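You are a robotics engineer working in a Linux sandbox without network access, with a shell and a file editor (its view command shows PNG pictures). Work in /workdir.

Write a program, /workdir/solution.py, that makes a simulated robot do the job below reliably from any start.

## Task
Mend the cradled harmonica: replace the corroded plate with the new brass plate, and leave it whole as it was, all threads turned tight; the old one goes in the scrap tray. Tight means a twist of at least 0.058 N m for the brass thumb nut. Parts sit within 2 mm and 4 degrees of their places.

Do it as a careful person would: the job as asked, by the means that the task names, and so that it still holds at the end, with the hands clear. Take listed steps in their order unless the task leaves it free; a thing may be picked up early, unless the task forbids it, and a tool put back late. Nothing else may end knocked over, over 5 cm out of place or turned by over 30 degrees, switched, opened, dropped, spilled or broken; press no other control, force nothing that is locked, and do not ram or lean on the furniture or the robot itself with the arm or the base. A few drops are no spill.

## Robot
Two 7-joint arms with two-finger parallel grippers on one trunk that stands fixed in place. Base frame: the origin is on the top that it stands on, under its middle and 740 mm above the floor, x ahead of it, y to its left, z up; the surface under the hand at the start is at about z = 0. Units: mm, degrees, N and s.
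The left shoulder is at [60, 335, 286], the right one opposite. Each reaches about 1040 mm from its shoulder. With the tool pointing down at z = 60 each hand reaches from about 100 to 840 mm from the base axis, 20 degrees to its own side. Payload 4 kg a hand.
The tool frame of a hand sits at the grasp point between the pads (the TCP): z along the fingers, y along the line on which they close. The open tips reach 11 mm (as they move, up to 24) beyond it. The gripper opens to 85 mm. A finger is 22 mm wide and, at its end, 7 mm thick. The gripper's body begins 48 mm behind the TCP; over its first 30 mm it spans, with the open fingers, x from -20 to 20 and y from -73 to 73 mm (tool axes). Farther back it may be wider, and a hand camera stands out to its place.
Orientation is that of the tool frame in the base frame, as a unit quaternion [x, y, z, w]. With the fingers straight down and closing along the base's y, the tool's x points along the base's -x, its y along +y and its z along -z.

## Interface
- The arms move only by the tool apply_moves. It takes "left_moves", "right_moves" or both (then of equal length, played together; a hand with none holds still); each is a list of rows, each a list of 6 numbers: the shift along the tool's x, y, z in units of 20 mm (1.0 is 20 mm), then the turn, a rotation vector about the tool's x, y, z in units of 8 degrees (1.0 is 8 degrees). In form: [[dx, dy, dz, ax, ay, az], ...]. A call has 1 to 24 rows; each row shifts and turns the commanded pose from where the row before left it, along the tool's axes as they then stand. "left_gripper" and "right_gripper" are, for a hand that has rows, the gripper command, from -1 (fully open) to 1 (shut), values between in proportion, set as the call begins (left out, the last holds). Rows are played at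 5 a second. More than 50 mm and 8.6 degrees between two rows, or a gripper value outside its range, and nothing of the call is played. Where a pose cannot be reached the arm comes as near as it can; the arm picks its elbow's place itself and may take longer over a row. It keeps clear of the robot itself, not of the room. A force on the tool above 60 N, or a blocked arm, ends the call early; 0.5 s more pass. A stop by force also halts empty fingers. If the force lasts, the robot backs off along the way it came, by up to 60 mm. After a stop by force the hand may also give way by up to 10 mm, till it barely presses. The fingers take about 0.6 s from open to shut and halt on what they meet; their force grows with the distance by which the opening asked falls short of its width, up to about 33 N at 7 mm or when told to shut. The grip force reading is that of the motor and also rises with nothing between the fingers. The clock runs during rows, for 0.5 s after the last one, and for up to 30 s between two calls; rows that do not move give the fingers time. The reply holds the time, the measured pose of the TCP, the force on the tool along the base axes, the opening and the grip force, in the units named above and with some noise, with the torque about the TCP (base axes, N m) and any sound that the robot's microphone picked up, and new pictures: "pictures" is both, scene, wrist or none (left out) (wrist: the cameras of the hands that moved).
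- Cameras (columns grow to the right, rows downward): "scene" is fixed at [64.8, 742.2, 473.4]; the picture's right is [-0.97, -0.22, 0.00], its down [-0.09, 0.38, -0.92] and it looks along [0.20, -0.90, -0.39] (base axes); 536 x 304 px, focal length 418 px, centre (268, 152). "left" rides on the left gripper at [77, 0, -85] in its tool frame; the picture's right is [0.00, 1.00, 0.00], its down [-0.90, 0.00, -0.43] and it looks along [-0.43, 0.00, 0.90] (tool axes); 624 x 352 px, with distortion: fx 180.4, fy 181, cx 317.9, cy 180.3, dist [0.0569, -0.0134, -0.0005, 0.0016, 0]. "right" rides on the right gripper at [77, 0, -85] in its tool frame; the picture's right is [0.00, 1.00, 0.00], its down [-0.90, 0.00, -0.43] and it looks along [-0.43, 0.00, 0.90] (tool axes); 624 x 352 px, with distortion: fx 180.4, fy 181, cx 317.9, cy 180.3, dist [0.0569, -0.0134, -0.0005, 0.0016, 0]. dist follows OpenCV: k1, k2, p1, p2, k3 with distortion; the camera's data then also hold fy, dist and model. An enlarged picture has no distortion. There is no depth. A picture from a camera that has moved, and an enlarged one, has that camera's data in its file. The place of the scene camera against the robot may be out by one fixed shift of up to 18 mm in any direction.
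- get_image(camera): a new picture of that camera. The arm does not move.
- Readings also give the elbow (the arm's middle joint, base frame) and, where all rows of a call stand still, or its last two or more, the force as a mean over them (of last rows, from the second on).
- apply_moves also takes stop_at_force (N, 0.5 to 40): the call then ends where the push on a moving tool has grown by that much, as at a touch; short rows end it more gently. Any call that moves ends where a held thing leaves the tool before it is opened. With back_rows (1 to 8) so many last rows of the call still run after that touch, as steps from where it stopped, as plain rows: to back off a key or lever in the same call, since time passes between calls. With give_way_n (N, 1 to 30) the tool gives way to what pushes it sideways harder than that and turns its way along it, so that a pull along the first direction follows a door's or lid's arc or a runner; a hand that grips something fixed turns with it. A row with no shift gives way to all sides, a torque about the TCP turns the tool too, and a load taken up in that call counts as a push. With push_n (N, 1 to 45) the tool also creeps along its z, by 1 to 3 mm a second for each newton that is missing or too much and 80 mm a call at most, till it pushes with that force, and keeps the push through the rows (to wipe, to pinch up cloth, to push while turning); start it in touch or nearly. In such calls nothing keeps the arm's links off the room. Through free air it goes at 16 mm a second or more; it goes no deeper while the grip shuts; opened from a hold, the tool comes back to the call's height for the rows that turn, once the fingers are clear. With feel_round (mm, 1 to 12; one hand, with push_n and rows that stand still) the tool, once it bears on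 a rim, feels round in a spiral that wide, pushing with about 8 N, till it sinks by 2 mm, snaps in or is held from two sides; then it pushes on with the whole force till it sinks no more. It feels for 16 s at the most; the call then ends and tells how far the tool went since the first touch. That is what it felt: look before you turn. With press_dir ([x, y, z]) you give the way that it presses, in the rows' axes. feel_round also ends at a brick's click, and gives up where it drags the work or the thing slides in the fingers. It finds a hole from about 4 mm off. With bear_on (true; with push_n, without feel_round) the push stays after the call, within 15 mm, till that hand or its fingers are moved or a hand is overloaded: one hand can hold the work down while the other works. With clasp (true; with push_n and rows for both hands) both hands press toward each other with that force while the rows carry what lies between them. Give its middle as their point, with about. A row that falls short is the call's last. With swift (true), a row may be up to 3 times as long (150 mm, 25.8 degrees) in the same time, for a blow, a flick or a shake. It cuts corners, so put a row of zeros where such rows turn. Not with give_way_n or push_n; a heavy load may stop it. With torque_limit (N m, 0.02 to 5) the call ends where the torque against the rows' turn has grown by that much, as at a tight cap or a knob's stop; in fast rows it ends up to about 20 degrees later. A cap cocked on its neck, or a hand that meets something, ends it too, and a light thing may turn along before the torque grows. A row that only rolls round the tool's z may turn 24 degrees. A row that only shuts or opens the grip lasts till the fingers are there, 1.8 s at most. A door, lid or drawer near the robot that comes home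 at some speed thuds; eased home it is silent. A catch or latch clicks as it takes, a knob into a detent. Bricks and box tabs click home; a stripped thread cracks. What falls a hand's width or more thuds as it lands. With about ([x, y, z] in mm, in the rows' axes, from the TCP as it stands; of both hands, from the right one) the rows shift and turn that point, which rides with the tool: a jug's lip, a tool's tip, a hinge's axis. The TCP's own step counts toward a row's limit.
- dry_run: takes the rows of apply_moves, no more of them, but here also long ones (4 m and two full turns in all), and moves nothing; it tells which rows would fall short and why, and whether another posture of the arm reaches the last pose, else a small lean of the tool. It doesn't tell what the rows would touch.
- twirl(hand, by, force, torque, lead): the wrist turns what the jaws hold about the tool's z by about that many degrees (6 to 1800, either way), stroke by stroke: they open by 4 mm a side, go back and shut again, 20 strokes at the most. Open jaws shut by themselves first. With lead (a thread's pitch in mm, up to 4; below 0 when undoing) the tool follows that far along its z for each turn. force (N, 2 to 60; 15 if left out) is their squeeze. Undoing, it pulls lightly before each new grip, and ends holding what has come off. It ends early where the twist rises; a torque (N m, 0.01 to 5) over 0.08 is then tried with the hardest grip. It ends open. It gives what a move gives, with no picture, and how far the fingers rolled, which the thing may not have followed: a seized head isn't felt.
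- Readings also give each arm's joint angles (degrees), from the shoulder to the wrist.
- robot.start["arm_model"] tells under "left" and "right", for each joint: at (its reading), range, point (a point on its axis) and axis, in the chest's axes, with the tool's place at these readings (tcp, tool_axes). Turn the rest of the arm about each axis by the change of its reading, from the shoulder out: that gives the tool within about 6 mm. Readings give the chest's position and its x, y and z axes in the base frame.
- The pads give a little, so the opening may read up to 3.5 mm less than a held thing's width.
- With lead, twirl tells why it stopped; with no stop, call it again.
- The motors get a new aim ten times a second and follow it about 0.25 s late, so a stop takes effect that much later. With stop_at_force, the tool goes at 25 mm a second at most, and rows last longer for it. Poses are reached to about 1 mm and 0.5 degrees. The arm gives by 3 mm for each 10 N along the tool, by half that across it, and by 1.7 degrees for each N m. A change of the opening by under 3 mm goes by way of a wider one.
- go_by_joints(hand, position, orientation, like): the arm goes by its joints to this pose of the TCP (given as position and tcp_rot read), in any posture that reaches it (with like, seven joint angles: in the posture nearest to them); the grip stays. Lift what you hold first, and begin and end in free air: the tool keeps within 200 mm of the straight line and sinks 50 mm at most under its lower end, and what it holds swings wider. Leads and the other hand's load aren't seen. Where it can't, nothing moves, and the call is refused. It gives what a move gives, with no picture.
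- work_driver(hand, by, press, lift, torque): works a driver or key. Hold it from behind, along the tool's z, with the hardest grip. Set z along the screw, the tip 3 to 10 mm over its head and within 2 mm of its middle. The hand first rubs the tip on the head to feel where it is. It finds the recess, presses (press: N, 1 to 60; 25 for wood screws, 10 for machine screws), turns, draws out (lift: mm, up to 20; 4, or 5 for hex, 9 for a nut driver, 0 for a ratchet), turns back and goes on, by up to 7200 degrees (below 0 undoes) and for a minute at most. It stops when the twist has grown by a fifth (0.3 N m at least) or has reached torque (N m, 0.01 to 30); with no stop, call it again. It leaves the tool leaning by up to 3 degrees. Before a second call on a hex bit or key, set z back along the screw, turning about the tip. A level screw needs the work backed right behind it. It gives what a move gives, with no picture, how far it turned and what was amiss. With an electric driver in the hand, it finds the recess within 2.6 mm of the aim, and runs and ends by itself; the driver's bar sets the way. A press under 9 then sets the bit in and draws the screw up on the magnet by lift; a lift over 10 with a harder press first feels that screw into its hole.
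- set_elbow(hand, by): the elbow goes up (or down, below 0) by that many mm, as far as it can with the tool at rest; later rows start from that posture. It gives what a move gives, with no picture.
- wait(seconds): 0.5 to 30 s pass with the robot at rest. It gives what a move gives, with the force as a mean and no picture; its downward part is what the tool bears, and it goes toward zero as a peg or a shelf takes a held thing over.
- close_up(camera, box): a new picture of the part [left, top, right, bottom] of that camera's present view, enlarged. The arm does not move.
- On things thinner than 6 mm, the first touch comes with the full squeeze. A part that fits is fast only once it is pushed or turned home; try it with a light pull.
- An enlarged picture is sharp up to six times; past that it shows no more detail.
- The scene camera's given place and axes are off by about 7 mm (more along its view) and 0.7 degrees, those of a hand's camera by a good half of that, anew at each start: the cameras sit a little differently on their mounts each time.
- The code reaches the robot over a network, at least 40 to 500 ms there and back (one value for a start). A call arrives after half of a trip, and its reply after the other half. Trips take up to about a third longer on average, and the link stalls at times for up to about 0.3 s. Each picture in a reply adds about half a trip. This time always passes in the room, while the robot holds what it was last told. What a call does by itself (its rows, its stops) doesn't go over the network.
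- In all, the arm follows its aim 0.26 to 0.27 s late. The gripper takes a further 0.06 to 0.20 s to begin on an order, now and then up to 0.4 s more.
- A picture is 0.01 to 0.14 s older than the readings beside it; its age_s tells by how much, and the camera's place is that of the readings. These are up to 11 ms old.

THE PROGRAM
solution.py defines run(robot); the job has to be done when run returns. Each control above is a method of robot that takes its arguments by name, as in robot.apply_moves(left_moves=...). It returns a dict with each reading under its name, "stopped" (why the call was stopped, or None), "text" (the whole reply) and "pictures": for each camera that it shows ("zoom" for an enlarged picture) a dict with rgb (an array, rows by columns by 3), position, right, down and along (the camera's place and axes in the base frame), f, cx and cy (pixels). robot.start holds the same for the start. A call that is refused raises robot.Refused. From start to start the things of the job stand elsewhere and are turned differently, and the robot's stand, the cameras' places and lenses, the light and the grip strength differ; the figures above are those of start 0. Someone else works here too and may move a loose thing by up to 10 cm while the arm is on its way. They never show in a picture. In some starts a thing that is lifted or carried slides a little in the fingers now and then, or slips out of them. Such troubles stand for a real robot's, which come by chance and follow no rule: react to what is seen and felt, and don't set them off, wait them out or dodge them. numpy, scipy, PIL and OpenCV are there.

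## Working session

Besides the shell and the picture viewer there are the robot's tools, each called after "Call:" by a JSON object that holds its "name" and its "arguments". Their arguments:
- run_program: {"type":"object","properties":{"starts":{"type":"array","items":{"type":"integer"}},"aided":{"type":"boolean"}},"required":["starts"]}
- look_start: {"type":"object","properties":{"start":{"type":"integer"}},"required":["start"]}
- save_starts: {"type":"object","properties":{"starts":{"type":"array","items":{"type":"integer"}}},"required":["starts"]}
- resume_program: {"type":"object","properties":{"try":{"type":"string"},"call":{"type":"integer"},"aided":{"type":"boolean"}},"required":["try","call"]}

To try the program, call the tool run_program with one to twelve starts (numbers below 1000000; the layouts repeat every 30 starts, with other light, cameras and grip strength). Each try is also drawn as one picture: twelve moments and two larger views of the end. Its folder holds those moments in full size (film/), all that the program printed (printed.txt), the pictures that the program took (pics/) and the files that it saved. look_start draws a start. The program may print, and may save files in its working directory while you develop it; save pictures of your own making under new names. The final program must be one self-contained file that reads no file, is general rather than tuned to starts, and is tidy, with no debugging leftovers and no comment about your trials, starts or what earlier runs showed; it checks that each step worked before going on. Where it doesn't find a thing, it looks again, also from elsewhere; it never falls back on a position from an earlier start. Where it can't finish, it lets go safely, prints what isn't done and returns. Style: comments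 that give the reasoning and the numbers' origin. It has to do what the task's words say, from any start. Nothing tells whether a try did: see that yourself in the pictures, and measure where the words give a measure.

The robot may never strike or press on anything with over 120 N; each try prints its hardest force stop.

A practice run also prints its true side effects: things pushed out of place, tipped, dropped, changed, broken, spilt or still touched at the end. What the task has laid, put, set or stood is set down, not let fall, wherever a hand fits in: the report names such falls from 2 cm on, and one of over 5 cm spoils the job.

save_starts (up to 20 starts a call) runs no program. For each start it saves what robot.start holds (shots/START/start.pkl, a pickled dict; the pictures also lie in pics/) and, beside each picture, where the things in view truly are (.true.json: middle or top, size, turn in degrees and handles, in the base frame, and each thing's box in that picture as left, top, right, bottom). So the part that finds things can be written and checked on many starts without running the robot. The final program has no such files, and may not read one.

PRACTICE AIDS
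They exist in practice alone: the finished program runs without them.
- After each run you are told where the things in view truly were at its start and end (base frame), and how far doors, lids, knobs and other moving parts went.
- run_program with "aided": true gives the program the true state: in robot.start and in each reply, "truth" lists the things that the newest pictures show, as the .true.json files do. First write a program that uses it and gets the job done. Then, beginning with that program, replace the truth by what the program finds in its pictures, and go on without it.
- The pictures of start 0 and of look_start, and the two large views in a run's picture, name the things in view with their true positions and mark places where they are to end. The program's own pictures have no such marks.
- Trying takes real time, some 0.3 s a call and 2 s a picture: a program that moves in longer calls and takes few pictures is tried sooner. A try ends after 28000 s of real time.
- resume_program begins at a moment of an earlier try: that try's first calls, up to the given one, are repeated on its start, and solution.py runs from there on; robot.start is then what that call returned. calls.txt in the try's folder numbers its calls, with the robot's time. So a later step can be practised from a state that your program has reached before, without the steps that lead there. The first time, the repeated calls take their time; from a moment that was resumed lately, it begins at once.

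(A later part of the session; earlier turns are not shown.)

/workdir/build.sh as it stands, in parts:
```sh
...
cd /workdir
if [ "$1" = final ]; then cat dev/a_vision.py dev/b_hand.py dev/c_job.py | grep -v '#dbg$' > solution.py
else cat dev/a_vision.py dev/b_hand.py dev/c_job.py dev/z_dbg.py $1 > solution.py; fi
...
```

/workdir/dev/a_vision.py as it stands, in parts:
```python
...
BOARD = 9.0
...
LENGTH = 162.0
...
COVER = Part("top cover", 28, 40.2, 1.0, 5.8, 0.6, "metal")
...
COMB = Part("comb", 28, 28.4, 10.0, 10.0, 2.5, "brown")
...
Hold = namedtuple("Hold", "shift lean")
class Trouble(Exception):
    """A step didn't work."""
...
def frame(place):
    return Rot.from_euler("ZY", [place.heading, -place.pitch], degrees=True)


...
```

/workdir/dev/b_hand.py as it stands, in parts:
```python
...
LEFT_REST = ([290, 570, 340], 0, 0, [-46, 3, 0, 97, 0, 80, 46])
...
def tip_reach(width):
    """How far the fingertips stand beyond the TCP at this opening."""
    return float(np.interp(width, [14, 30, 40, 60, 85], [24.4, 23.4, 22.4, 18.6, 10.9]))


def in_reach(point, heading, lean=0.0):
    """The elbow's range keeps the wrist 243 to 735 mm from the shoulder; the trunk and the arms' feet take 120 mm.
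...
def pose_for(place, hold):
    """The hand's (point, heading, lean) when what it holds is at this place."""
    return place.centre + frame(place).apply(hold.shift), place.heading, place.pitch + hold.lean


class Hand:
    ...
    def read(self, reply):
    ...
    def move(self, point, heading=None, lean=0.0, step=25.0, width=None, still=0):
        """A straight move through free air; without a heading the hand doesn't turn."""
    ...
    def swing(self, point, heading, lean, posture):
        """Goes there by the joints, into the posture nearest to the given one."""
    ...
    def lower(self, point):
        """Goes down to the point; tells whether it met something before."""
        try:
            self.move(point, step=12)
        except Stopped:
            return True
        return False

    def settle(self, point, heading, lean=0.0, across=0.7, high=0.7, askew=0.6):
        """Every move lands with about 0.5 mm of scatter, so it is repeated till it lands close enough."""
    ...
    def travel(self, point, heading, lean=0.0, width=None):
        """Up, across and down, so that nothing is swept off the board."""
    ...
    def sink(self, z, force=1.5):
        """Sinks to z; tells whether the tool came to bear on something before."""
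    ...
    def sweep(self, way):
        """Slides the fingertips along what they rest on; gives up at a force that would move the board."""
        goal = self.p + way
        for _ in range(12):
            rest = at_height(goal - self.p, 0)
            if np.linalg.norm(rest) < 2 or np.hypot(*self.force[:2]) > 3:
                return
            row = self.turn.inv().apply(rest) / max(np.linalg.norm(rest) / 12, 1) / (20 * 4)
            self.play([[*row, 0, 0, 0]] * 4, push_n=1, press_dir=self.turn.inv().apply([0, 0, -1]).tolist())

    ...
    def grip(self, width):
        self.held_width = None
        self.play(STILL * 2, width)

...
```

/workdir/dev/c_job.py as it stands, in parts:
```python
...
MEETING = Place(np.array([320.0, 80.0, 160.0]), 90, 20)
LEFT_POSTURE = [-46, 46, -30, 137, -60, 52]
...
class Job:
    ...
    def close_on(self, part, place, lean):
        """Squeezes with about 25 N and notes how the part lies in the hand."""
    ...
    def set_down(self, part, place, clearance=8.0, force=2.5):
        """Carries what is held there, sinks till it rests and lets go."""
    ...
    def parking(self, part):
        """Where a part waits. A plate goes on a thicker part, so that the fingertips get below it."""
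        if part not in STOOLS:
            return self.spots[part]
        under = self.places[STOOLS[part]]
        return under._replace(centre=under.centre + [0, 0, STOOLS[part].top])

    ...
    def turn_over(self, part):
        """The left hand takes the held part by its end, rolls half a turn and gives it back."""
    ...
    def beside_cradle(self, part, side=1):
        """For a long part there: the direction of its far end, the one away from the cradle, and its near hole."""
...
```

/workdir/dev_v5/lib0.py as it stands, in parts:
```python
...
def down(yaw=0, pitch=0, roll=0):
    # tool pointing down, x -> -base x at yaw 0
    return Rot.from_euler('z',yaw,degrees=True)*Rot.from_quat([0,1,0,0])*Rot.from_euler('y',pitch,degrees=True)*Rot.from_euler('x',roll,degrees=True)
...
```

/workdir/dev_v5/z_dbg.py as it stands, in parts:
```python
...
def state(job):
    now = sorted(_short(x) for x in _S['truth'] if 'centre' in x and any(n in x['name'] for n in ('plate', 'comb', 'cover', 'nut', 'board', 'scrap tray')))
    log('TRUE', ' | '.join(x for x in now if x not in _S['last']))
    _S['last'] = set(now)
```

```bash
cd /workdir && sed -n 1,420p dev/c_job.py
```

```text
# ---------------------------------------------------------------- the job

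NUT_TIPS = 48.2
SWING = 157.5
TRAY_RIMS = (20, 23, 26, 29)
TWIST = 0.11
MEETING = Place(np.array([320.0, 80.0, 160.0]), 90, 20)
LEFT_POSTURE = [-46, 46, -30, 137, -60, 52]
STOOLS = {SILVER: COVER, OLD: COMB, BRASS: COMB}


class Job:
    def __init__(self, robot):
        self.robot = robot
        self.hand, self.left = Hand(robot, "right"), Hand(robot, "left")
        self.studs = None
        self.tray = None
        self.spots = {}
        self.places = {}
        self.hold = None
        self.skew = 0.0

    @property
    def middle(self):
        return self.studs.mean(0)

    @property
    def heading(self):
        return heading_of(self.studs[0] - self.studs[1])

    # ------------------------------------------------------------ looking

    def hover(self, target, earlier=None):
        """Brings the camera as straight over the target as it goes, but 65 mm or more from an earlier view."""
        hand, options = self.hand, []
        for heading, ahead, aside in product((90, 135, 180), (-20, 0, 35, 70), range(-140, 141, 35)):
            eye = target + along(heading) * ahead + along(heading + 90) * aside
            point = at_height(eye - along(heading) * CAMERA[0], HOVER)
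            if earlier is None or apart(eye, earlier.eye) > 65:
                cost = np.hypot(1.2 * ahead, aside) + abs(heading - hand.heading) / 9 + apart(point, self.middle) / 20
                options.append((cost, point, heading))
        for _, point, heading in sorted(options, key=lambda option: option[0]):
            if in_reach(point, heading):
                return hand.travel(point, heading)
        raise Trouble("the hand can't get to where it has to look")

    def overlook(self, near):
        """Yields at one high viewpoint after another round the place."""
        for heading, shift in ((180, (0, 0)), (90, (0, 0)), (180, (-50, -130)), (180, (-50, 130))):
            point = at_height(near - along(heading) * 35, 235) + [*shift, 0]
            while not in_reach(point, heading):
                point += 0.1 * (np.array([280, 30, 235]) - point)
            self.hand.travel(point, heading)
            yield

    def pinpoint(self, find, guess):
        """A hole's place in space, from two viewpoints, or None; also the pictures."""
        self.hover(guess)
        first = self.hand.look_at(guess, 28)
        a = find(first, [guess] + [first.slide(guess, z) for z in range(4, 60, 9)], 15)
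        if a is None:
            return None, [first]
        self.hover(a, first)
        second = self.hand.look_at(a, 28)
        b = find(second, [first.slide(a, z) for z in a[2] + np.arange(-16, 17, 4)], 2.5)
        return None if b is None else crossing(first, a, second, b), [first, second]

    def measure(self, part, guess):
        """The place of the part, from its two holes and its red dot, or None if it isn't near the guess."""
        holes, dots, shift = [], [], 0
        for near, outward in zip(holes_of(part, guess)[::-1], (guess.heading + 180, guess.heading)):
            hole, views = self.pinpoint(partial(find_hole, part), near + shift)
            if hole is None:
                return None
            holes.insert(0, hole)
            dots.insert(0, max(redness(view, hole, outward) for view in views))
            shift = along(outward) * (along(outward) @ (hole - near))
        if dots[1] > dots[0] + 0.25:
            holes.reverse()
        axis = holes[0] - holes[1]
        span = np.linalg.norm(axis)
        tipped = 180 * (max(dots) < 0.35 and part != OLD)
        face = np.mean(holes, 0)
        place = Place(face - [0, 0, part.top if tipped else part.face], heading_of(axis),
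                      np.degrees(np.arcsin(axis[2] / span)), tipped)
        log("measure", part.name, place.centre, place.heading, place.pitch, "span", span, "dots", np.array(dots))  #dbg
        # All parts have the same holes, so those of the harmonica and of the other parts are ruled out.
        taken = any(apart(face, there.centre) < 4 and abs(face[2] - there.centre[2] - other.face) < 1
                    for other, there in self.places.items() if other != part)
        seated = apart(place.centre, self.middle) < 2 and place.centre[2] < part.seat + 2
        return None if abs(span - 2 * HALF_SPAN) > 1.5 or taken or seated else place

    def measure_nut(self, nut, guess):
        """The nut's place, whichever way up it is, or None if it isn't near the guess."""
        near = guess.centre + [0, 0, nut.top]
        top, views = self.pinpoint(partial(find_ring, NUT_RINGS), near)
        log("nut top", top)  #dbg
        if top is None:
            place = find_lying_nut(views[0], near, 15)
        else:
            boss_up = any(ring_map(view, top, BOSS_RING, 0.5, 6)[2].max() > 0.45 for view in views)
            place = Place(top - [0, 0, nut.top], guess.heading, tipped=180 * boss_up)
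        return place if place and apart(place.centre, self.other_nut(nut)) > 6 else None

    def other_nut(self, nut):
        end = 1 - NUTS.index(nut)
        return self.places[NUTS[end]].centre if NUTS[end] in self.places else self.studs[end]

    def guesses(self, part):
        """Yields where the part may be: first where it was left, then what looks like it from high up."""
        last = self.places[part]
        yield last
        for _ in self.overlook(last.centre):
            if part in NUTS:
                near = at_height(last.centre, BOARD + part.top)
                found = find_nuts(self.hand.look_at(near, 140), near, 140, 4)
                found = [last._replace(centre=top - [0, 0, part.top]) for top in found
                         if apart(top, self.other_nut(part)) > 10]
            else:
                fits = find_boxes(self.hand.look(), last.centre, 170, (12, 28, 44), (LENGTH, part.width), part.colour, 6)
                known = [self.middle] + [there.centre for other, there in self.places.items() if other != part]
                fits.sort(key=lambda fit: 0.4 * (min(apart(fit[1].centre, k) for k in known) < 8) - fit[0])
                found = [Place(box.centre, toward(box.heading, last.heading)) for _, box in fits]
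            yield from found[:3]

    def locate(self, part):
        """Finds the part; tells whether it lies level and as high as it was left."""
        last = self.places[part]
        for side in (1, -1, 0):
            for guess in self.guesses(part):
                place = (self.measure_nut if part in NUTS else self.measure)(part, guess)
                if place:
                    # The height that it was left at is known better than two pictures can tell it.
                    level = abs(place.centre[2] - last.centre[2]) < 2 and abs(place.pitch) < 1.2
                    self.places[part] = place._replace(centre=at_height(place.centre, last.centre[2]), pitch=0) if level else place
                    return level
            beside = side and self.beside_cradle(part, side)
            if not beside:
                raise Trouble(f"the {part.name} isn't to be seen")
            self.topple(part, *beside)

    def locate_tray(self):
        """Finds the tray; returns the picture."""
        for _ in self.overlook(self.tray.centre):
            view = self.hand.look()
            (score, tray), = find_boxes(view, self.tray.centre, 250, TRAY_RIMS, TRAY, "red", 1)
            if score > 0.6:
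                self.tray = tray
                return view
        raise Trouble("the scrap tray isn't to be seen")

    def sight_stud(self, end, z=HOVER, reach=6.0):
        """Measures a stud, or the nut on it. From 94 mm back the camera sees past the end of a held part."""
        bare = NUTS[end] in self.places
        guess, heading = at_height(self.studs[end], STUD_TIP if bare else NUT_SEAT + NUT_HEIGHT + 1), self.heading
        self.hand.travel(at_height(guess - along(heading) * 94, z), heading)
        view = self.hand.look_at(guess, 25)
        middle = find_ring(STUD_RINGS if bare else NUT_RINGS, view, [guess], reach)
        if middle is None:
            raise Lost("the harmonica isn't where it was")
        self.studs[end] = at_height(middle, STUD_TIP)
        return view

    def measure_studs(self, z=HOVER, reach=6.0):
        """Measures both studs; returns the pictures."""
        views = [self.sight_stud(end, z, reach) for end in (1, 0)][::-1]
        log("studs", self.studs.ravel(), apart(*self.studs))  #dbg
        if abs(apart(*self.studs) - 2 * HALF_SPAN) > 1.5:
            raise Lost("the studs aren't to be made out")
        return views

    def confirm_studs(self):
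        """The holes of a waiting part can pass for studs from one viewpoint, but they lie 20 mm or more lower."""
        self.measure_studs(reach=16)
        tip, _ = self.pinpoint(partial(find_ring, STUD_RINGS if NUTS[0] in self.places else NUT_RINGS), self.studs[0])
        log("confirm", tip)  #dbg
        if tip is None or tip[2] < STUD_TIP - 5:
            raise Lost("the studs aren't to be made out")

    def find_harmonica(self, near, reach, heading, confirm):
        """Tries what looks like the harmonica's topmost part from high up, till a closer look confirms it."""
        top = next((part for part in (COVER, SILVER, COMB, OLD, BRASS) if part not in self.places), COVER)
        for _ in self.overlook(near):
            for _, box in find_boxes(self.hand.look(), near, reach, (30, 43), (LENGTH + 3, top.width + 3), top.colour, 3):
                self.studs = at_height(box.centre, STUD_TIP) + np.outer([1, -1], along(toward(box.heading, heading))) * HALF_SPAN
                with suppress(Lost):
                    return confirm()
        raise Trouble("the harmonica isn't to be seen")

    def touch(self, point, heading, highest, lowest):
        """The height at which the nearly shut fingertips come to bear, or None if they get down to the lowest."""
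        hand, tips = self.hand, tip_reach(4)
        hand.travel(at_height(point, HOVER), heading, width=4)
        hand.settle(at_height(point, highest + 4 + tips), heading, across=0.5, high=1.5)
        touched = hand.sink(lowest + tips)
        log("felt", touched, hand.p[2] - tips)  #dbg
        return hand.p[2] - tips if touched else None

    def feel(self, point, highest, lowest):
        height = self.touch(point, self.heading, highest, lowest)
        self.hand.rise(HOVER)
        return height

    # ------------------------------------------------------------ getting ready

    def clear_left_arm(self):
        self.left.rise(340, step=40)
        self.left.swing(*LEFT_REST)

    def survey(self):
        """Finds the harmonica, and the rough places of the brass plate and the tray."""
        area = np.array([255.0, 30.0, 0.0])
        self.hand.rise(310, step=25)
        self.find_harmonica(area, 330, 90, self.calibrate)
        next(self.overlook(area))
        view = self.hand.look()
        (_, brass), = find_boxes(view, area, 330, [RAIL + BRASS.top], (LENGTH, BRASS.width), BRASS.colour, 1)
        (_, self.tray), = find_boxes(view, area, 330, TRAY_RIMS, TRAY, "red", 1)
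        self.places[BRASS] = Place(at_height(brass.centre, RAIL), brass.heading)

    def calibrate(self):
        """Fits the error of the camera's mount to eight sightings of one nut, then measures both."""
        hand, top = self.hand, NUT_SEAT + NUT_HEIGHT
        hand.mount = np.zeros(6)
        hand.travel(at_height(self.middle + [73, 0, 0], 150), 180, width=36)
        (_, box), = find_boxes(hand.look(), self.middle, 25, [44], (166, 32), "metal", 1)
        self.studs = at_height(box.centre, STUD_TIP) + np.outer([1, -1], along(box.heading)) * HALF_SPAN
        end = int(self.middle[1] > 70)
        guess = at_height(self.studs[end], top)
        poses = [(180, (73, 0, 100)), (180, (73, 0, 40)), (180, (-10, 0, 45)), (90, (80, 55, 40)),
                 (90, (80, -55, 40)), (90, (-60, 0, 40)), (10, (30, 0, 40)), (90, (73, 0, 40))]
        sightings = []

        def misfit(x):
            errors = [x[:6] / [4, 4, 5, 0.4, 0.4, 0.4]]
            for view, pixel in sightings:
                view.remount(x[:6])
                miss = view.pixels(at_height(x[6:], top)) - pixel
                errors.append(miss / view.lens * np.linalg.norm(view.eye - guess) / 0.1)
            return np.concatenate(errors)

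        for tried, (heading, offset) in enumerate(poses):
            hand.travel(guess - facing(heading).apply(offset), heading, width=60)
            view = hand.look_at(guess, 25)
            hole = find_ring(NUT_RINGS, view, [guess], 18)
            if hole is not None:
                sightings.append((view, view.pixels(hole)))
                fit = least_squares(misfit, np.r_[hand.mount, hole[:2]], loss="soft_l1", f_scale=3)
                hand.mount, guess = fit.x[:6], at_height(fit.x[6:], top)
            elif tried - len(sightings) >= 2:
                raise Lost("there is no nut on it")
        log("mount", hand.mount, "nut", guess, "misfit", np.abs(fit.fun[6:]).max() * 0.1)  #dbg
        self.studs += at_height(guess - self.studs[end], 0)
        hand.grip(36)
        dots = [redness(view, at_height(stud, COVER.seat + COVER.top), self.heading + turn)
                for view, stud, turn in zip(self.measure_studs(reach=16), self.studs, (0, 180))]
        log("dots", dots)  #dbg
        if dots[1] > dots[0] + 0.25:
            self.studs = self.studs[::-1].copy()

    def plan_spots(self):
        """Picks bare places on the board for what is still on the harmonica, the long parts first."""
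        next(self.overlook(self.middle + [30, 0, 0]))
        room = FreeRoom(self.hand.look_at(at_height(self.middle + [45, 0, 0], BOARD), 170), self.middle)
        for part, near in zip((COMB, COVER, *NUTS), (self.middle, self.middle, *self.studs)):
            if part not in self.places:
                sizes = [(30, 50)] if part in NUTS else [(LENGTH + 8, 36), (30, 62)]
                self.spots[part] = room.claim(near, self.heading, sizes)

    def touch_board(self):
        """The readings of height are off by up to 2 mm, which is more than a plate is thick."""
        self.plan_spots()
        height = self.feel(self.spots[COMB].centre, BOARD + 4, BOARD - 4)
        if height is None or height > BOARD + 3:
            raise Trouble("the board isn't at the height that it should be")
        self.hand.z_error += height - BOARD
        self.hand.read(self.hand.reply)
        self.hand.anchor()

    def get_ready(self):
        self.clear_left_arm()
        for _ in range(3):
            try:
                self.survey()
                return self.touch_board()
            except Trouble as trouble:
                print(f"Getting ready: {trouble}")
                log("SETBACK", "ready", trouble)  #dbg
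        raise Trouble("the things of the job can't be made out")

    # ------------------------------------------------------------ taking up and putting down

    def close_on(self, part, place, lean):
        """Squeezes with about 25 N and notes how the part lies in the hand."""
        hand = self.hand
        hand.grip(part.width - (5 if part in NUTS else 7))
        hand.play(STILL * 2)
        shift = frame(place).inv().apply(hand.p - place.centre)
        log("grasp", part.name, hand.width, "shift", shift, "lean", lean)  #dbg
        if abs(hand.width - part.width) > (1.5 if abs(lean) > 20 else 1.0):
            raise Trouble(f"the fingers missed the {part.name}")
        hand.held_width, self.hold = hand.width, Hold(shift * [1, 0, 1], lean)

    def comes_free(self, part, rise):
        """Draws the held part up. If it sticks or brings more than its own weight along, it is put back."""
        hand, start, limit = self.hand, self.hand.p[2], 0.75 if part in NUTS else 1.5
        free = hand.draw_up(start + rise, 2 * limit)
        hand.play(STILL * 4)
        log("pull", part.name, free, hand.force[2])  #dbg
        if free and -hand.force[2] < limit:
            return True
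        hand.sink(start)
        return False

    def lift(self, part, place):
        """Straight up till clear of the studs, then level at carrying height."""
        hand = self.hand
        point, heading, lean = pose_for(Place(at_height(place.centre, part.carry), place.heading), self.hold)
        on_studs = apart(place.centre, self.middle) < LENGTH and place.centre[2] > 24
        if not self.comes_free(part, max(on_studs * (STUD_TIP + 1 - place.centre[2]), 3)):
            raise Trouble(f"the {part.name} is caught")
        hand.rise(point[2], step=10)
        if place.pitch:
            hand.move(at_height(point, hand.p[2]), heading, lean)
        state(self)  #dbg

    def lift_off(self, part):
        """Takes the topmost part off the studs."""
        hand = self.hand
        self.measure_studs()
        place = Place(at_height(self.middle, part.seat), self.heading)
        point = place.centre - facing(place.heading).apply([0, self.skew, part.tips + tip_reach(part.width)])
        hand.travel(point + [0, 0, 10], place.heading, width=part.width + 6)
        hand.settle(point, place.heading, across=0.5, high=0.3, askew=0.3)
        self.close_on(part, place, 0.0)
        log("side force", hand.force)  #dbg
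        self.lift(part, place)
        # The fingers centre what they hold, so its holes show what sideways error the camera has left.
        with suppress(Trouble):
            self.skew = self.holes_in_hand(part)[:, 1].mean()
        try:
            self.sight_stud(0, hand.p[2])
        except Lost:
            hand.settle(at_height(point, hand.p[2]), place.heading)
            hand.sink(point[2] - 3)
            hand.rub()
            hand.grip(part.width + 8)
            self.hold = None
            raise Trouble(f"the studs came up with the {part.name}") from None

    def grips(self, part):
        """Yields (place, hold) for the grips within reach, the plainest first."""
        place, tips = self.places[part], tip_reach(part.width)
        if part in NUTS:
            headings = [place.heading, heading_of(-along(place.heading))] if place.tipped == 90 else [90, 180, 135, 45]
            choices = [(place._replace(heading=heading), offset) for heading in headings for offset in (0, 7, -7)]
        else:
            choices = [(place, offset) for offset in (0, 35, -35, 60, -60, 80, -80)]
        upright, steep = [0, -6, 6, -12, 12, 20], [35, -30, 25, -25]
        kinds = [upright] if part not in STOOLS else [steep] if place.centre[2] < BOARD + 2.5 else [upright, steep]
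        for (place, offset), leans in product(choices, kinds):
            for lean in leans:
                sin, cos = np.sin(np.radians(lean)), np.cos(np.radians(lean))
                corner = np.clip(0.3 * lean, -8, 8) * (part not in NUTS)
                hold = Hold(np.array([offset - tips * sin + corner * cos, 0, tips * cos + 11 * abs(sin)]), lean)
                if all(in_reach(*pose_for(at._replace(centre=at_height(at.centre, z)), hold))
                       for at in (place, self.parking(part)) for z in (at.centre[2], part.carry)):
                    yield place, hold, offset == 0 == lean
                    break

    def pick_up(self, part):
        """Takes a loose part wherever the fingers get down beside it; tells whether the grip is a plain one."""
        hand, blocked = self.hand, 0
        for _ in range(18):
            before = self.places[part].centre
            level = self.locate(part)
            blocked *= apart(before, self.places[part].centre) < 5
            grip = next(islice(self.grips(part), blocked, None), None)
            if grip is None:
                break
            place, hold, plain = grip
            # A plate that has to be taken anew goes on its stool, which the laden hand can't look for.
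            stool = self.places.get(STOOLS.get(part))
            if stool and blocked < 2 and not (plain and level) and apart(stool.centre, place.centre) > 12:
                self.locate(STOOLS[part])
            down, heading, lean = pose_for(place, hold)
            hand.travel(at_height(down, max(HOVER, down[2] + 30)), heading, lean, part.width + 6)
            above = down + [0, 0, part.top + 4]
            if not hand.lower(above):
                hand.settle(above, heading, lean, across=0.7, high=2.5)
                hand.sink(down[2] + part.tips)
            overlap = down[2] + part.top - hand.p[2]
            log("overlap", hold.shift[0], lean, overlap)  #dbg
            if overlap > (1.1 if abs(hold.lean) > 20 else 0.6 * (part.top - part.tips)):
                self.close_on(part, place, hold.lean)
                self.lift(part, place)
                return plain and level
            hand.rise(HOVER)
            blocked += 1
            if place.centre[2] < BOARD + 6 and (beside := self.beside_cradle(part)):
                self.rake(*beside)
        raise Trouble(f"the fingers don't get down beside the {part.name}")

    def set_down(self, part, place, clearance=8.0, force=2.5):
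        """Carries what is held there, sinks till it rests and lets go."""
        hand = self.hand
        point, heading, lean = pose_for(place, self.hold)
        hand.travel(at_height(point, max(hand.p[2], point[2] + clearance)), heading, lean)
        hand.lower(point + [0, 0, clearance])
        hand.sink(point[2] - place.centre[2] - 3, force)
        log("set down", part.name, hand.p[2] - point[2])  #dbg
        self.places[part] = place
        hand.grip(hand.width + 4.5)
        self.hold = None
        hand.move(hand.p + [0, 0, 10], step=5)

    def parking(self, part):
        """Where a part waits. A plate goes on a thicker part, so that the fingertips get below it."""
```

```bash
cd /workdir && sed -n '421,$p' dev/c_job.py
```

```text
        if part not in STOOLS:
            return self.spots[part]
        under = self.places[STOOLS[part]]
        return under._replace(centre=under.centre + [0, 0, STOOLS[part].top])

    def park(self, part):
        if part in self.places:
            self.pick_up(part)
        else:
            if part not in STOOLS:
                self.plan_spots()
            self.lift_off(part)
        self.set_down(part, self.parking(part))

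    def tip(self, nut):
        """Gives the held nut a quarter turn: it is taken anew leaning one way and put down leaning the other."""
        hand = self.hand
        back, ahead = (Hold([0, 0, 6.6] - facing(0, lean).apply([-6.5, 0, 20]), lean) for lean in (50, -35))
        benches = [Place(at_height(self.middle + [85, -y, 0], BOARD), 90) for y in (0, 30, 60)]
        bench = next((at for at in benches if in_reach(*pose_for(at, ahead))), benches[-1])
        self.set_down(nut, bench)
        point, heading, lean = pose_for(bench, back)
        hand.rise(HOVER)
        hand.travel(point + [0, 0, 20], heading, lean, nut.width + 6)
        hand.settle(point + [0, 0, 20], heading, lean, high=2.5)
        hand.sink(point[2] - 3)
        log("tip grip", hand.p - point)  #dbg
        self.close_on(nut, bench, lean)
        self.hold = ahead
        self.set_down(nut, bench, 14)

    def turn_over(self, part):
        """The left hand takes the held part by its end, rolls half a turn and gives it back."""
        hand, left = self.hand, self.left
        axis, up = frame(MEETING).apply([[1, 0, 0], [0, 0, 1]])
        end = MEETING.centre + up * part.top / 2 + axis * (LENGTH / 2 - 5)
        before, after = (90, -70, LEFT_POSTURE + [-12]), (-90, 70, LEFT_POSTURE + [168])
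        point, heading, lean = pose_for(MEETING, self.hold)
        hand.travel(point - 60 * axis, heading, lean)
        try:
            left.swing(end + 80 * axis, *before)
            hand.move(point, heading, lean, still=1)
            left.swing(end, *before)
            left.grip(part.width - 7)
            if left.width < part.width - 3:
                raise Trouble(f"the left hand missed the {part.name}")
            hand.grip(part.width + 20)
            hand.move(point + 45 * up, heading, lean)
            left.swing(end, *after)
            state(self)  #dbg
            hand.move(*pose_for(MEETING, Hold(np.array([0, 0, tip_reach(part.width) - 7]), 0.0)), step=10, still=1)
            self.close_on(part, MEETING, 0.0)
        finally:
            left.grip(85)
            left.swing(end + 80 * axis, *after)
            left.swing(*LEFT_REST)
        self.set_down(part, self.parking(part), 16)

    def beside_cradle(self, part, side=1):
        """For a long part there: the direction of its far end, the one away from the cradle, and its near hole."""
        place, axes = self.places[part], frame(Place(self.middle, self.heading))
        ahead, aside, _ = axes.inv().apply(place.centre - self.middle)
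        if part in NUTS or abs(ahead) > LENGTH or abs(aside) > 55:
            return None
        forward, outward = axes.apply(np.diag(np.copysign(1, [-ahead, side * aside, 0]))[:2])
        return forward, outward, min(holes_of(part, place), key=lambda hole: hole @ forward)

    def rake(self, forward, outward, hole):
        """Pushes a part that lies against the cradle slantwise by one end, which gains about 10 mm."""
        self.touch(hole - 24 * forward + max(35 - (hole - self.middle) @ outward, 0) * outward, self.heading, STUD_TIP - 4, -4)
        self.hand.sweep(6 * forward)
        self.hand.sweep(50 * forward + 28 * outward)
        log("RAKE")  #dbg
        state(self)  #dbg
        self.hand.rise(HOVER)

    def topple(self, part, forward, outward, hole):
        """Lays flat what may stand on edge beside the cradle, by a stroke from the harmonica's axis outward."""
        hand, across, start = self.hand, self.heading + 90, at_height(self.middle, OLD.seat + OLD.top + 3)
        if part != COMB:
            self.touch(self.middle + 30.5 * outward + ((hole - self.middle) @ forward - 31) * forward, across, STUD_TIP - 4, -4)
            hand.sweep(((self.middle - hand.p) @ forward - 58) * forward)
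            start = at_height(self.middle + 103 * forward, BOARD + NUT_HEIGHT + 2)
        self.touch(start - 3 * outward, across, STUD_TIP - 4, start[2])
        with suppress(Stopped):
            hand.move(hand.p + (75 if part == COMB else 48) * outward, step=8)
        log("TOPPLE", part.name, outward)  #dbg
        state(self)  #dbg
        hand.rise(HOVER)

    def take(self, part):
        """Gets the part into the upright hand, by its middle and the right way up; till then it takes it anew."""
        for _ in range(6):
            plain, tipped = self.pick_up(part), self.places[part].tipped
            if tipped and part in NUTS:
                self.tip(part)
            elif not plain:
                self.set_down(part, self.parking(part))
            elif tipped:
                self.turn_over(part)
            else:
                return
        raise Trouble(f"the {part.name} can't be got straight into the hand")

    # ------------------------------------------------------------ the plates, the comb and the cover

    def in_tray(self):
        """The plate's place on the tray's floor, tilted if the hand gets there in no other way."""
        for pitch in (0, -4, 4, -8, 8, -12, 12, -16, 16, -22, 22):
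            place = Place(self.tray.centre - [0, 0, 16], toward(self.tray.heading, self.hand.heading), pitch)
            if all(in_reach(*pose_for(place._replace(centre=place.centre + [0, 0, up]), self.hold)) for up in (0, 55)):
                return place
        raise Trouble("the scrap tray is out of reach")

    def lies_in_tray(self, part, view):
        """Whether the plate shows in the tray with its corners inside the rim (194 by 64 mm)."""
        (score, box), = find_boxes(view, self.tray.centre, 30, [self.tray.centre[2] - 14], (LENGTH, part.width), part.colour, 1)
        corners = box.centre + frame(box).apply([[x * LENGTH / 2, y * part.width / 2, 0] for x, y in product((-1, 1), (-1, 1))])
        inside = np.abs(frame(self.tray).inv().apply(corners - self.tray.centre))[:, :2]
        log("in tray", score, inside.max(0))  #dbg
        return score > 0.5 and (inside < [97, 32]).all()

    def scrap(self, part):
        """Lays the old plate in the tray, unless it lies there."""
        hand, view = self.hand, self.locate_tray()
        if part not in self.places:
            self.lift_off(part)
        elif self.lies_in_tray(part, view):
            return
        else:
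            self.take(part)
        goal = self.in_tray()
        dip = LENGTH / 2 * abs(np.sin(np.radians(goal.pitch)))
        hand.travel(*pose_for(goal._replace(centre=at_height(goal.centre, part.carry + dip)), self.hold))
        if not tray_is_at(hand.look(), self.tray):
            raise Trouble("the scrap tray isn't where it was")
        self.set_down(part, goal, 20 + dip, 5 if goal.pitch else 2.5)
        # Open fingers nearly fill the tray's width and could take it along.
        hand.grip(20)
        if not self.lies_in_tray(part, self.locate_tray()):
            raise Trouble(f"the {part.name} isn't in the tray")

    def holes_in_hand(self, part):
        """The held part's holes in the tool's axes. Their distance shows whether it has tilted."""
        hand = self.hand
        guesses = [hand.p + hand.turn.apply([x, 0, self.hold.shift[2] - part.face]) for x in (HALF_SPAN, -HALF_SPAN)]
        holes = [find_hole(part, hand.look_at(guess), [guess], 8) for guess in guesses]
        if holes[0] is None or holes[1] is None or abs(apart(*holes) - 2 * HALF_SPAN) > 2.8:
            raise Trouble(f"the {part.name} has slid in the fingers")
        log("in hand", hand.turn.inv().apply(np.array(holes) - hand.p).ravel(), "span", apart(*holes))  #dbg
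        return hand.turn.inv().apply(np.array(holes) - hand.p)

    def install(self, part):
        """Lowers a part over the studs."""
        hand = self.hand
        if part not in self.places:
            return
        # The part may have fallen so that it hides a stud; they are sighted again once it is in the hand.
        with suppress(Lost):
            self.measure_studs()
        self.take(part)
        depth = self.hold.shift[2]
        for attempt in range(4):
            before = self.studs[0].copy()
            self.sight_stud(0, part.carry + depth)
            if attempt or apart(before, self.studs[0]) > 0.7:
                self.measure_studs(part.carry + depth)
            near, far = self.holes_in_hand(part)
            heading = self.heading + np.degrees(np.arctan2(near[1] - far[1], 2 * HALF_SPAN))
            inside = near - (near - far) / np.linalg.norm(near - far) * HALF_SPAN
            point = at_height(self.middle - facing(heading).apply(inside), part.carry - 1.5 + depth)
            hand.move(at_height(point, hand.p[2]), heading, step=8)
            hand.settle(point, heading, across=0.4, high=1.2, askew=0.3)
            hand.sink(part.seat + depth - 3)
            log("fit", part.name, hand.p[2] - depth - part.seat, (hand.p - point)[:2])  #dbg
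            if 1.3 < hand.p[2] - depth - part.seat < 6:
                hand.rub()
                log("rubbed", hand.p[2] - depth - part.seat)  #dbg
            if hand.p[2] - depth < part.seat + 1.3:
                hand.grip(part.width + 8)
                self.hold = None
                del self.places[part]
                state(self)  #dbg
                return
            if not self.comes_free(part, part.carry + depth - hand.p[2]):
                break
        raise Trouble(f"the {part.name} doesn't go over the studs")

    # ------------------------------------------------------------ the nuts

    def regrip(self, nut, heading, squeeze=9):
        """Lets go, rolls back to the heading and takes hold again round the stud's axis."""
        hand = self.hand
        hand.held_width = None
        if abs(hand.heading - heading) > 5:
            hand.roll(hand.heading - heading, 21)
        hand.settle(at_height(self.studs[NUTS.index(nut)], NUT_TIPS + tip_reach(14)), heading, askew=1.5)
        hand.grip(squeeze)
        if not 11.5 < hand.width < 15.5:
            raise Trouble(f"the fingers missed the {nut.name}")

    def reach_for(self, nut, heading):
        """Brings the open fingers over a nut that sits on its stud."""
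        end = NUTS.index(nut)
        self.sight_stud(end)
        self.hand.travel(at_height(self.studs[end], HOVER), heading, width=22)

    def unscrew(self, nut):
        hand = self.hand
        if nut in self.places:
            return self.park(nut)
        self.plan_spots()
        self.reach_for(nut, 90 - SWING)
        for stroke in range(12):
            self.regrip(nut, 90 - SWING, 9 if stroke else 0)
            hand.roll(-2 * SWING)
            if stroke < 6:
                continue
            hand.held_width, self.hold = hand.width, Hold(np.array([0, 0, hand.p[2] - NUT_FREE]), 0.0)
            if self.comes_free(nut, 1.5):
                hand.draw_up(nut.carry + self.hold.shift[2])
                return self.set_down(nut, self.parking(nut))
            # A nut that has dropped back onto its stud hangs on the thread's end till it is run on a little.
            self.hold = hand.held_width = None
            hand.roll(90)
        raise Trouble(f"the {nut.name} doesn't come off")

    def start_nut(self, nut):
        """Sets the held nut on its stud and gives it the first turn, pressing lightly."""
        hand, end, depth, heading = self.hand, NUTS.index(nut), self.hold.shift[2], 90 + SWING
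        for _ in range(4):
            self.sight_stud(end, nut.carry + depth)
            guess = hand.p + hand.turn.apply([0, 0, depth - nut.top])
            hole = find_ring(NUT_RINGS[:1], hand.look_at(guess), [guess], 6)
            if hole is None or apart(hole, guess) > 2.5:
                raise Trouble(f"the {nut.name} has slid in the fingers")
            inside = hand.turn.inv().apply(hole - hand.p)
            point = at_height(self.studs[end] - facing(heading).apply(inside), STUD_TIP + 3 + depth)
            hand.travel(at_height(point, hand.p[2]), heading)
            hand.settle(point, heading, across=0.35, high=1.2)
            hand.sink(NUT_FREE + depth - 6)
            log("nut foot", hand.p[2] - depth, (hand.p - point)[:2], "inside", inside)  #dbg
            hand.roll(2 * SWING, push_n=2, about=inside.tolist())
            if not self.comes_free(nut, 1.5):
                self.hold = None
                del self.places[nut]
                return
            hand.draw_up(nut.carry + depth)
        raise Trouble(f"the {nut.name} doesn't go onto its stud")

    def screw_on(self, nut):
        hand = self.hand
        if nut in self.places:
            self.take(nut)
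            self.start_nut(nut)
        else:
            self.reach_for(nut, 90 + SWING)
        for _ in range(9):
            self.regrip(nut, 90 + SWING)
            if hand.roll(2 * SWING, torque_limit=0.06):
                break
        state(self)  #dbg
        self.regrip(nut, 180)
        for _ in range(4):
            reply = hand.twirl(by=360, force=60, torque=TWIST)
            state(self)  #dbg
            if "twist" in (reply["stopped"] or "") and abs(reply["fingers rolled"]) < 25:
                break
        else:
            raise Trouble(f"the {nut.name} doesn't get tight")
        hand.grip(24)
        top = self.feel(self.studs[NUTS.index(nut)], NUT_FREE + nut.top, nut.seat)
        if top is None or abs(top - nut.seat - nut.top) > 1.2:
            raise Trouble(f"the {nut.name} isn't down on the cover")

    # ------------------------------------------------------------ the whole

    def let_go(self, part):
        """Frees the hand: what it holds goes to its waiting place, or else is put down where it is."""
        hand = self.hand
        with suppress(Trouble):
            # What has tilted in the fingers hangs lower, so it is carried higher.
            if self.hold and hand.held_width and self.comes_free(part, 3):
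                hand.draw_up(part.carry + 8 + self.hold.shift[2])
                self.set_down(part, self.parking(part))
        with suppress(Slipped):
            if self.hold and hand.held_width:
                hand.sink(self.hold.shift[2] - 3)
        if hand.p[2] < HOVER - 5 or self.hold:
            hand.grip(hand.width + 6)
            hand.rise(HOVER)

    def recover(self, part, trouble):
        """Gets the hand free after a setback and notes where things are to be looked for."""
        hand = self.hand
        self.let_go(part)
        if self.hold:
            under = hand.p - frame(Place(hand.p, hand.heading)).apply(self.hold.shift)
            self.places[part], self.hold = Place(at_height(under, BOARD), heading_of(along(hand.heading))), None
            if self.fell_home(part):
                del self.places[part]
        if isinstance(trouble, Lost):
            self.find_harmonica(self.middle, 130, self.heading, self.confirm_studs)

    def fell_home(self, part):
        """What slips out right over the studs may simply have slid back down them."""
        home = self.studs[NUTS.index(part)] if part in NUTS else self.middle
        if apart(self.places[part].centre, home) > 6:
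            return False
        if part in NUTS:
            self.locate(part)
            return apart(self.places[part].centre, home) < 1.2 and self.places[part].centre[2] < STUD_TIP - 1
        top = self.feel(home, STUD_TIP + part.top, part.seat - 2)
        return top is not None and abs(top - part.seat - part.top) < 0.9

    def persist(self, step, part):
        for _ in range(6):
            try:
                step(part)
                return self.hand.rise(HOVER)
            except Trouble as trouble:
                print(f"{part.name}: {trouble}")
                log("SETBACK", step.__name__, part.name, trouble)  #dbg
                state(self)  #dbg
                self.recover(part, trouble)
        raise Trouble(f"six tries with the {part.name} failed")

    def mend(self):
        steps = ([("unscrew", self.unscrew, nut) for nut in NUTS[::-1]]
                 + [("take off", self.park, part) for part in (COVER, SILVER, COMB)]
                 + [("scrap", self.scrap, OLD)]
                 + [("put on", self.install, part) for part in (BRASS, COMB, SILVER, COVER)]
                 + [("tighten", self.screw_on, nut) for nut in NUTS[::-1]]
                 + [("check on", self.scrap, OLD)])
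        try:
            self.get_ready()
            while steps:
                self.persist(*steps[0][1:])
                steps.pop(0)
            print("The harmonica is mended and the corroded plate is in the tray.")
        except (Trouble, self.robot.Refused) as trouble:
            print(f"Stopped: {trouble}. Not done:", ", ".join(f"{verb} the {part.name}" for verb, _, part in steps))
            with suppress(Trouble, self.robot.Refused):
                self.let_go(steps[0][2])
                self.hand.rise(HOVER + 60)


def run(robot):
    robot = Logged(robot)  #dbg
    Job(robot).mend()
```

```bash
cd /workdir && cat dev/x11.py; cat dev/z_dbg.py; cat lg.sh; cat ends.sh
```

```text
# full job with staged drops
def _truth(job, key):
    return [x for x in _S['truth'] if key in x['name'] and 'centre' in x]
KEY = {COVER: 'top cover', SILVER: 'silver', COMB: 'comb', OLD: 'corroded', BRASS: 'brass plate', NUTS[0]: 'nut', NUTS[1]: 'nut'}
def run(robot):
    robot = Logged(robot)
    job = Job(robot); hand = job.hand
    rng = np.random.default_rng(int(abs(robot.start['right_position'][0] * 10)) + SEED)
    names = {'unscrew': NUTS, 'park': [COVER, SILVER, COMB], 'scrap': [OLD], 'install': [BRASS, COMB, SILVER, COVER], 'screw_on': NUTS}
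    options = [(k, p) for k, ps in names.items() for p in ps if WANT(k, p)]
    plan = {options[i]: rng.uniform(*RANGE(options[i][1])) for i in rng.permutation(len(options))[:COUNT]}
    now = {}
    persist, move = job.persist, hand.move
    def my_persist(step, part):
        now['key'] = (step.__name__, part); now.pop('drop', None)
        t0 = hand.reply['clock']
        try:
            persist(step, part)
        finally:
            if 'drop' in now:
                print('>>', step.__name__, part.name, now['drop'], 'took', round(hand.reply['clock'] - t0))
    def my_move(point, heading=None, lean=0.0, **how):
        d = plan.get(now.get('key'))
        if d and hand.held_width and job.hold and apart(point, hand.p) > 15:
            part = now['key'][1]
            home = job.studs[NUTS.index(part)] if part in NUTS else job.middle
            ts = np.linspace(0, 1, 300)
            ds = np.array([apart(hand.p + t * (np.array(point) - hand.p), home) for t in ts]) - d
            cross = np.nonzero(ds[1:] * ds[:-1] < 0)[0]
            if len(cross):
                t = ts[cross[0]]
                del plan[now['key']]
                h = None if heading is None else hand.heading + t * (heading - hand.heading)
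                move(hand.p + t * (np.array(point) - hand.p), h, lean)
                w = hand.width
                hand.grip(w + 9); hand.grip(w - 7); hand.look()
                x = min(_truth(job, KEY[part]), key=lambda x: apart(x['centre'], hand.p), default=None)
                now['drop'] = 'at %s -> %s' % (np.round(hand.p - home)[:2].astype(int).tolist(), x and '%s y%d t%d' % (np.round(np.subtract(x['centre'], at_height(home, 0))).astype(int).tolist(), x['yaw'], x['tilt']))
                log('DROP', part.name, now['drop'])
                raise Slipped('dropped')
        return move(point, heading, lean, **how)
    job.persist, hand.move = my_persist, my_move
    job.mend()
SEED = 1
COUNT = 3
WANT = lambda k, p: p in (COVER, SILVER, COMB)
RANGE = lambda p: (3, 47) if p in NUTS else (3, 45) if p in (COVER, SILVER, COMB) else (3, 200)


np.set_printoptions(precision=2, suppress=True, linewidth=200)
_LOG = open('log.txt', 'w', buffering=1)
_S = {'truth': {}, 'n': 0, 'pic': 0, 'last': {}, 'p': np.zeros(3)}
def log(*a):
    print(*[round(float(x), 3) if isinstance(x, (float, np.floating)) else x for x in a], file=_LOG)
def trace(h, rows, width, how):
    l = h.reply
    ex = [x[:160] for x in l['text'].split('\n') if x and not x.startswith(('left_', 'right_', 'clock', 'chest', 'left joints', 'right joints'))]
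    log('  #%d t%.0f n%d' % (_S['n'], l['clock'], len(rows)), {k[:6]: (round(v, 2) if isinstance(v, float) else v) for k, v in how.items() if k != 'press_dir'} or '', 'p' if h.side=='right' else 'LEFT', h.p.round(1), 'h%.1f' % h.heading, 'F', h.force.round(1), 'T', l[h.side+'_torque'], 'w', h.width, 'g', l[h.side+'_grasp_force'], 'J', [int(v) for v in l[h.side+'_joint angles']], ex or '')
def _short(x):
    w = x['name'].split()
    return '%s %s y%d t%d z%s' % (w[0][:4] + w[-1][:1], [int(v) for v in x['centre']], x['yaw'], x['tilt'], [int(v) for v in x['foot_top_z']])
class Logged:
    def __init__(s, r): s.r = r; s.start = r.start; s.Refused = r.Refused
    def __getattr__(s, k):
        f = getattr(s.r, k)
        def g(**a):
            rep = f(**a); _S['n'] += 1
            if rep.get('truth'):
                _S['truth'] = rep['truth']
                if 'right_position' in rep: _S['p'] = np.array(rep['right_position'])
                for x in rep['truth']:
                    if 'yaw' not in x or not any(n in x['name'] for n in ('plate', 'comb', 'cover', 'board', 'scrap tray')): continue
                    old = _S.setdefault('pos', {}).get(x['name']); _S['pos'][x['name']] = x['centre']
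                    if old and apart(old, x['centre']) > 5 and apart(x['centre'], _S['p']) > 8 and x['centre'][2] < 50:
                        log('JUMP', x['name'], old, '->', _short(x), 'call', _S['n'], 'hand', _S['p'])
                nuts = [x for x in rep['truth'] if 'nut' in x['name']]
                for x in nuts:
                    seen = _S.setdefault('nuts', [])
                    if min([apart(x['centre'], q) for q in seen] + [99]) > 5 and apart(x['centre'], _S['p']) > 8 and len(seen) > 1:
                        log('JUMP nut', _short(x), 'call', _S['n'], 'hand', _S['p'])
                    seen.append(x['centre'])
            if k in ('get_image', 'close_up'): log('  #%d %s' % (_S['n'], k), a.get('box', ''))
            return rep
        return g
def state(job):
    now = sorted(_short(x) for x in _S['truth'] if 'centre' in x and any(n in x['name'] for n in ('plate', 'comb', 'cover', 'nut', 'board', 'scrap tray')))
    log('TRUE', ' | '.join(x for x in now if x not in _S['last']))
    _S['last'] = set(now)
#!/bin/bash
# summary of a run's log
for d in "$@"; do echo "== $d"; grep -E "${P:-SETBACK|JUMP|measure|twirl|felt|^fit|overlap|set down|in tray|nut foot|tray sides|touch}" $d/log.txt | cut -c1-${W:-170}; done
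#!/bin/bash
for d in "$@"; do echo "== $d"; cat $d/printed.txt | cut -c1-200; done
```

```bash
cd /workdir && cp -r dev dev_v6 && python3 - <<'E'
import re
p='dev/c_job.py'; s=open(p).read()
old=s[s.index("    def turn_over(self, part):"):s.index("    def beside_cradle(")]
new='''    def turn_over(self, part):
        """The left hand takes the held part by its end, rolls half a turn and gives it back."""
        hand, left = self.hand, self.left
        axis, up = frame(MEETING).apply([[1, 0, 0], [0, 0, 1]])
        end = MEETING.centre + up * part.top / 2 + axis * (LENGTH / 2 - 5)
        grasp, rolled = (90, -70, LEFT_POSTURE + [-12]), (-90, 70, LEFT_POSTURE + [168])
        point, heading, lean = pose_for(MEETING, self.hold)
        hand.travel(point - 60 * axis, heading, lean)
        try:
            left.swing(end + 80 * axis, *grasp)
            hand.move(point, heading, lean, still=1)
            left.swing(end, *grasp)
            left.grip(part.width - 7)
            if left.width < part.width - 3:
                raise Trouble(f"the left hand missed the {part.name}")
            hand.grip(part.width + 20)
            hand.move(point + 45 * up, heading, lean)
            hand.move(point + 45 * up - 70 * axis, heading, lean)
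            with suppress(Stopped):
                left.swing(end, *rolled)
                grasp = rolled
            state(self)  #dbg
            hand.move(point + 45 * up, heading, lean)
            hand.move(*pose_for(MEETING, Hold(np.array([0, 0, tip_reach(part.width) - 7]), 0.0)), step=10, still=1)
            self.close_on(part, MEETING, 0.0)
        finally:
            if not hand.held_width and left.width > part.width - 3:
                left.lower(left.p - [0, 0, 110])
            left.grip(85)
            left.swing(end + 80 * axis, *grasp)
            left.swing(*LEFT_REST)
        self.set_down(part, self.parking(part), 16)

'''
s=s.replace(old,new)
old='''            above = down + [0, 0, part.top + 4]
            if not hand.lower(above):
                hand.settle(above, heading, lean, across=0.7, high=2.5)
                hand.sink(down[2] + part.tips)
'''
new='''            above = down + [0, 0, part.top + 4]
            # What lies a little above the board is propped up on one side, and its other edge is on the board.
            propped = (place.centre[2] - BOARD) * (part in (COVER, COMB) and place.centre[2] < BOARD + 8)
            if not hand.lower(above):
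                hand.settle(above, heading, lean, across=0.7, high=2.5)
                hand.sink(down[2] + part.tips - propped)
'''
assert old in s; s=s.replace(old,new)
s=s.replace("                return plain and level\n","                return plain and level and not propped\n")
open(p,'w').write(s)
p='dev/b_hand.py'; s=open(p).read()
old='''            if np.linalg.norm(rest) < 2 or np.hypot(*self.force[:2]) > 3:
                return
            row = self.turn.inv().apply(rest) / max(np.linalg.norm(rest) / 12, 1) / (20 * 4)
'''
new='''            step = rest / max(np.linalg.norm(rest) / 12, 1)
            if np.linalg.norm(rest) < 2 or np.hypot(*self.force[:2]) > 3 or not in_reach(self.p + step, self.heading):
                return
            row = self.turn.inv().apply(step) / (20 * 4)
'''
assert old in s; s=s.replace(old,new)
open(p,'w').write(s)
E
./build.sh
```

```text
built
```

```bash
cd /workdir && sed -i 's/if not hand.held_width and left.width > part.width - 3:/if not hand.held_width and abs(left.width - part.width) < 3:/; s/left.lower(left.p - \[0, 0, 110\])/left.lower(left.p - [0, 0, 100])/' dev/c_job.py && ./build.sh
```

```text
built
```

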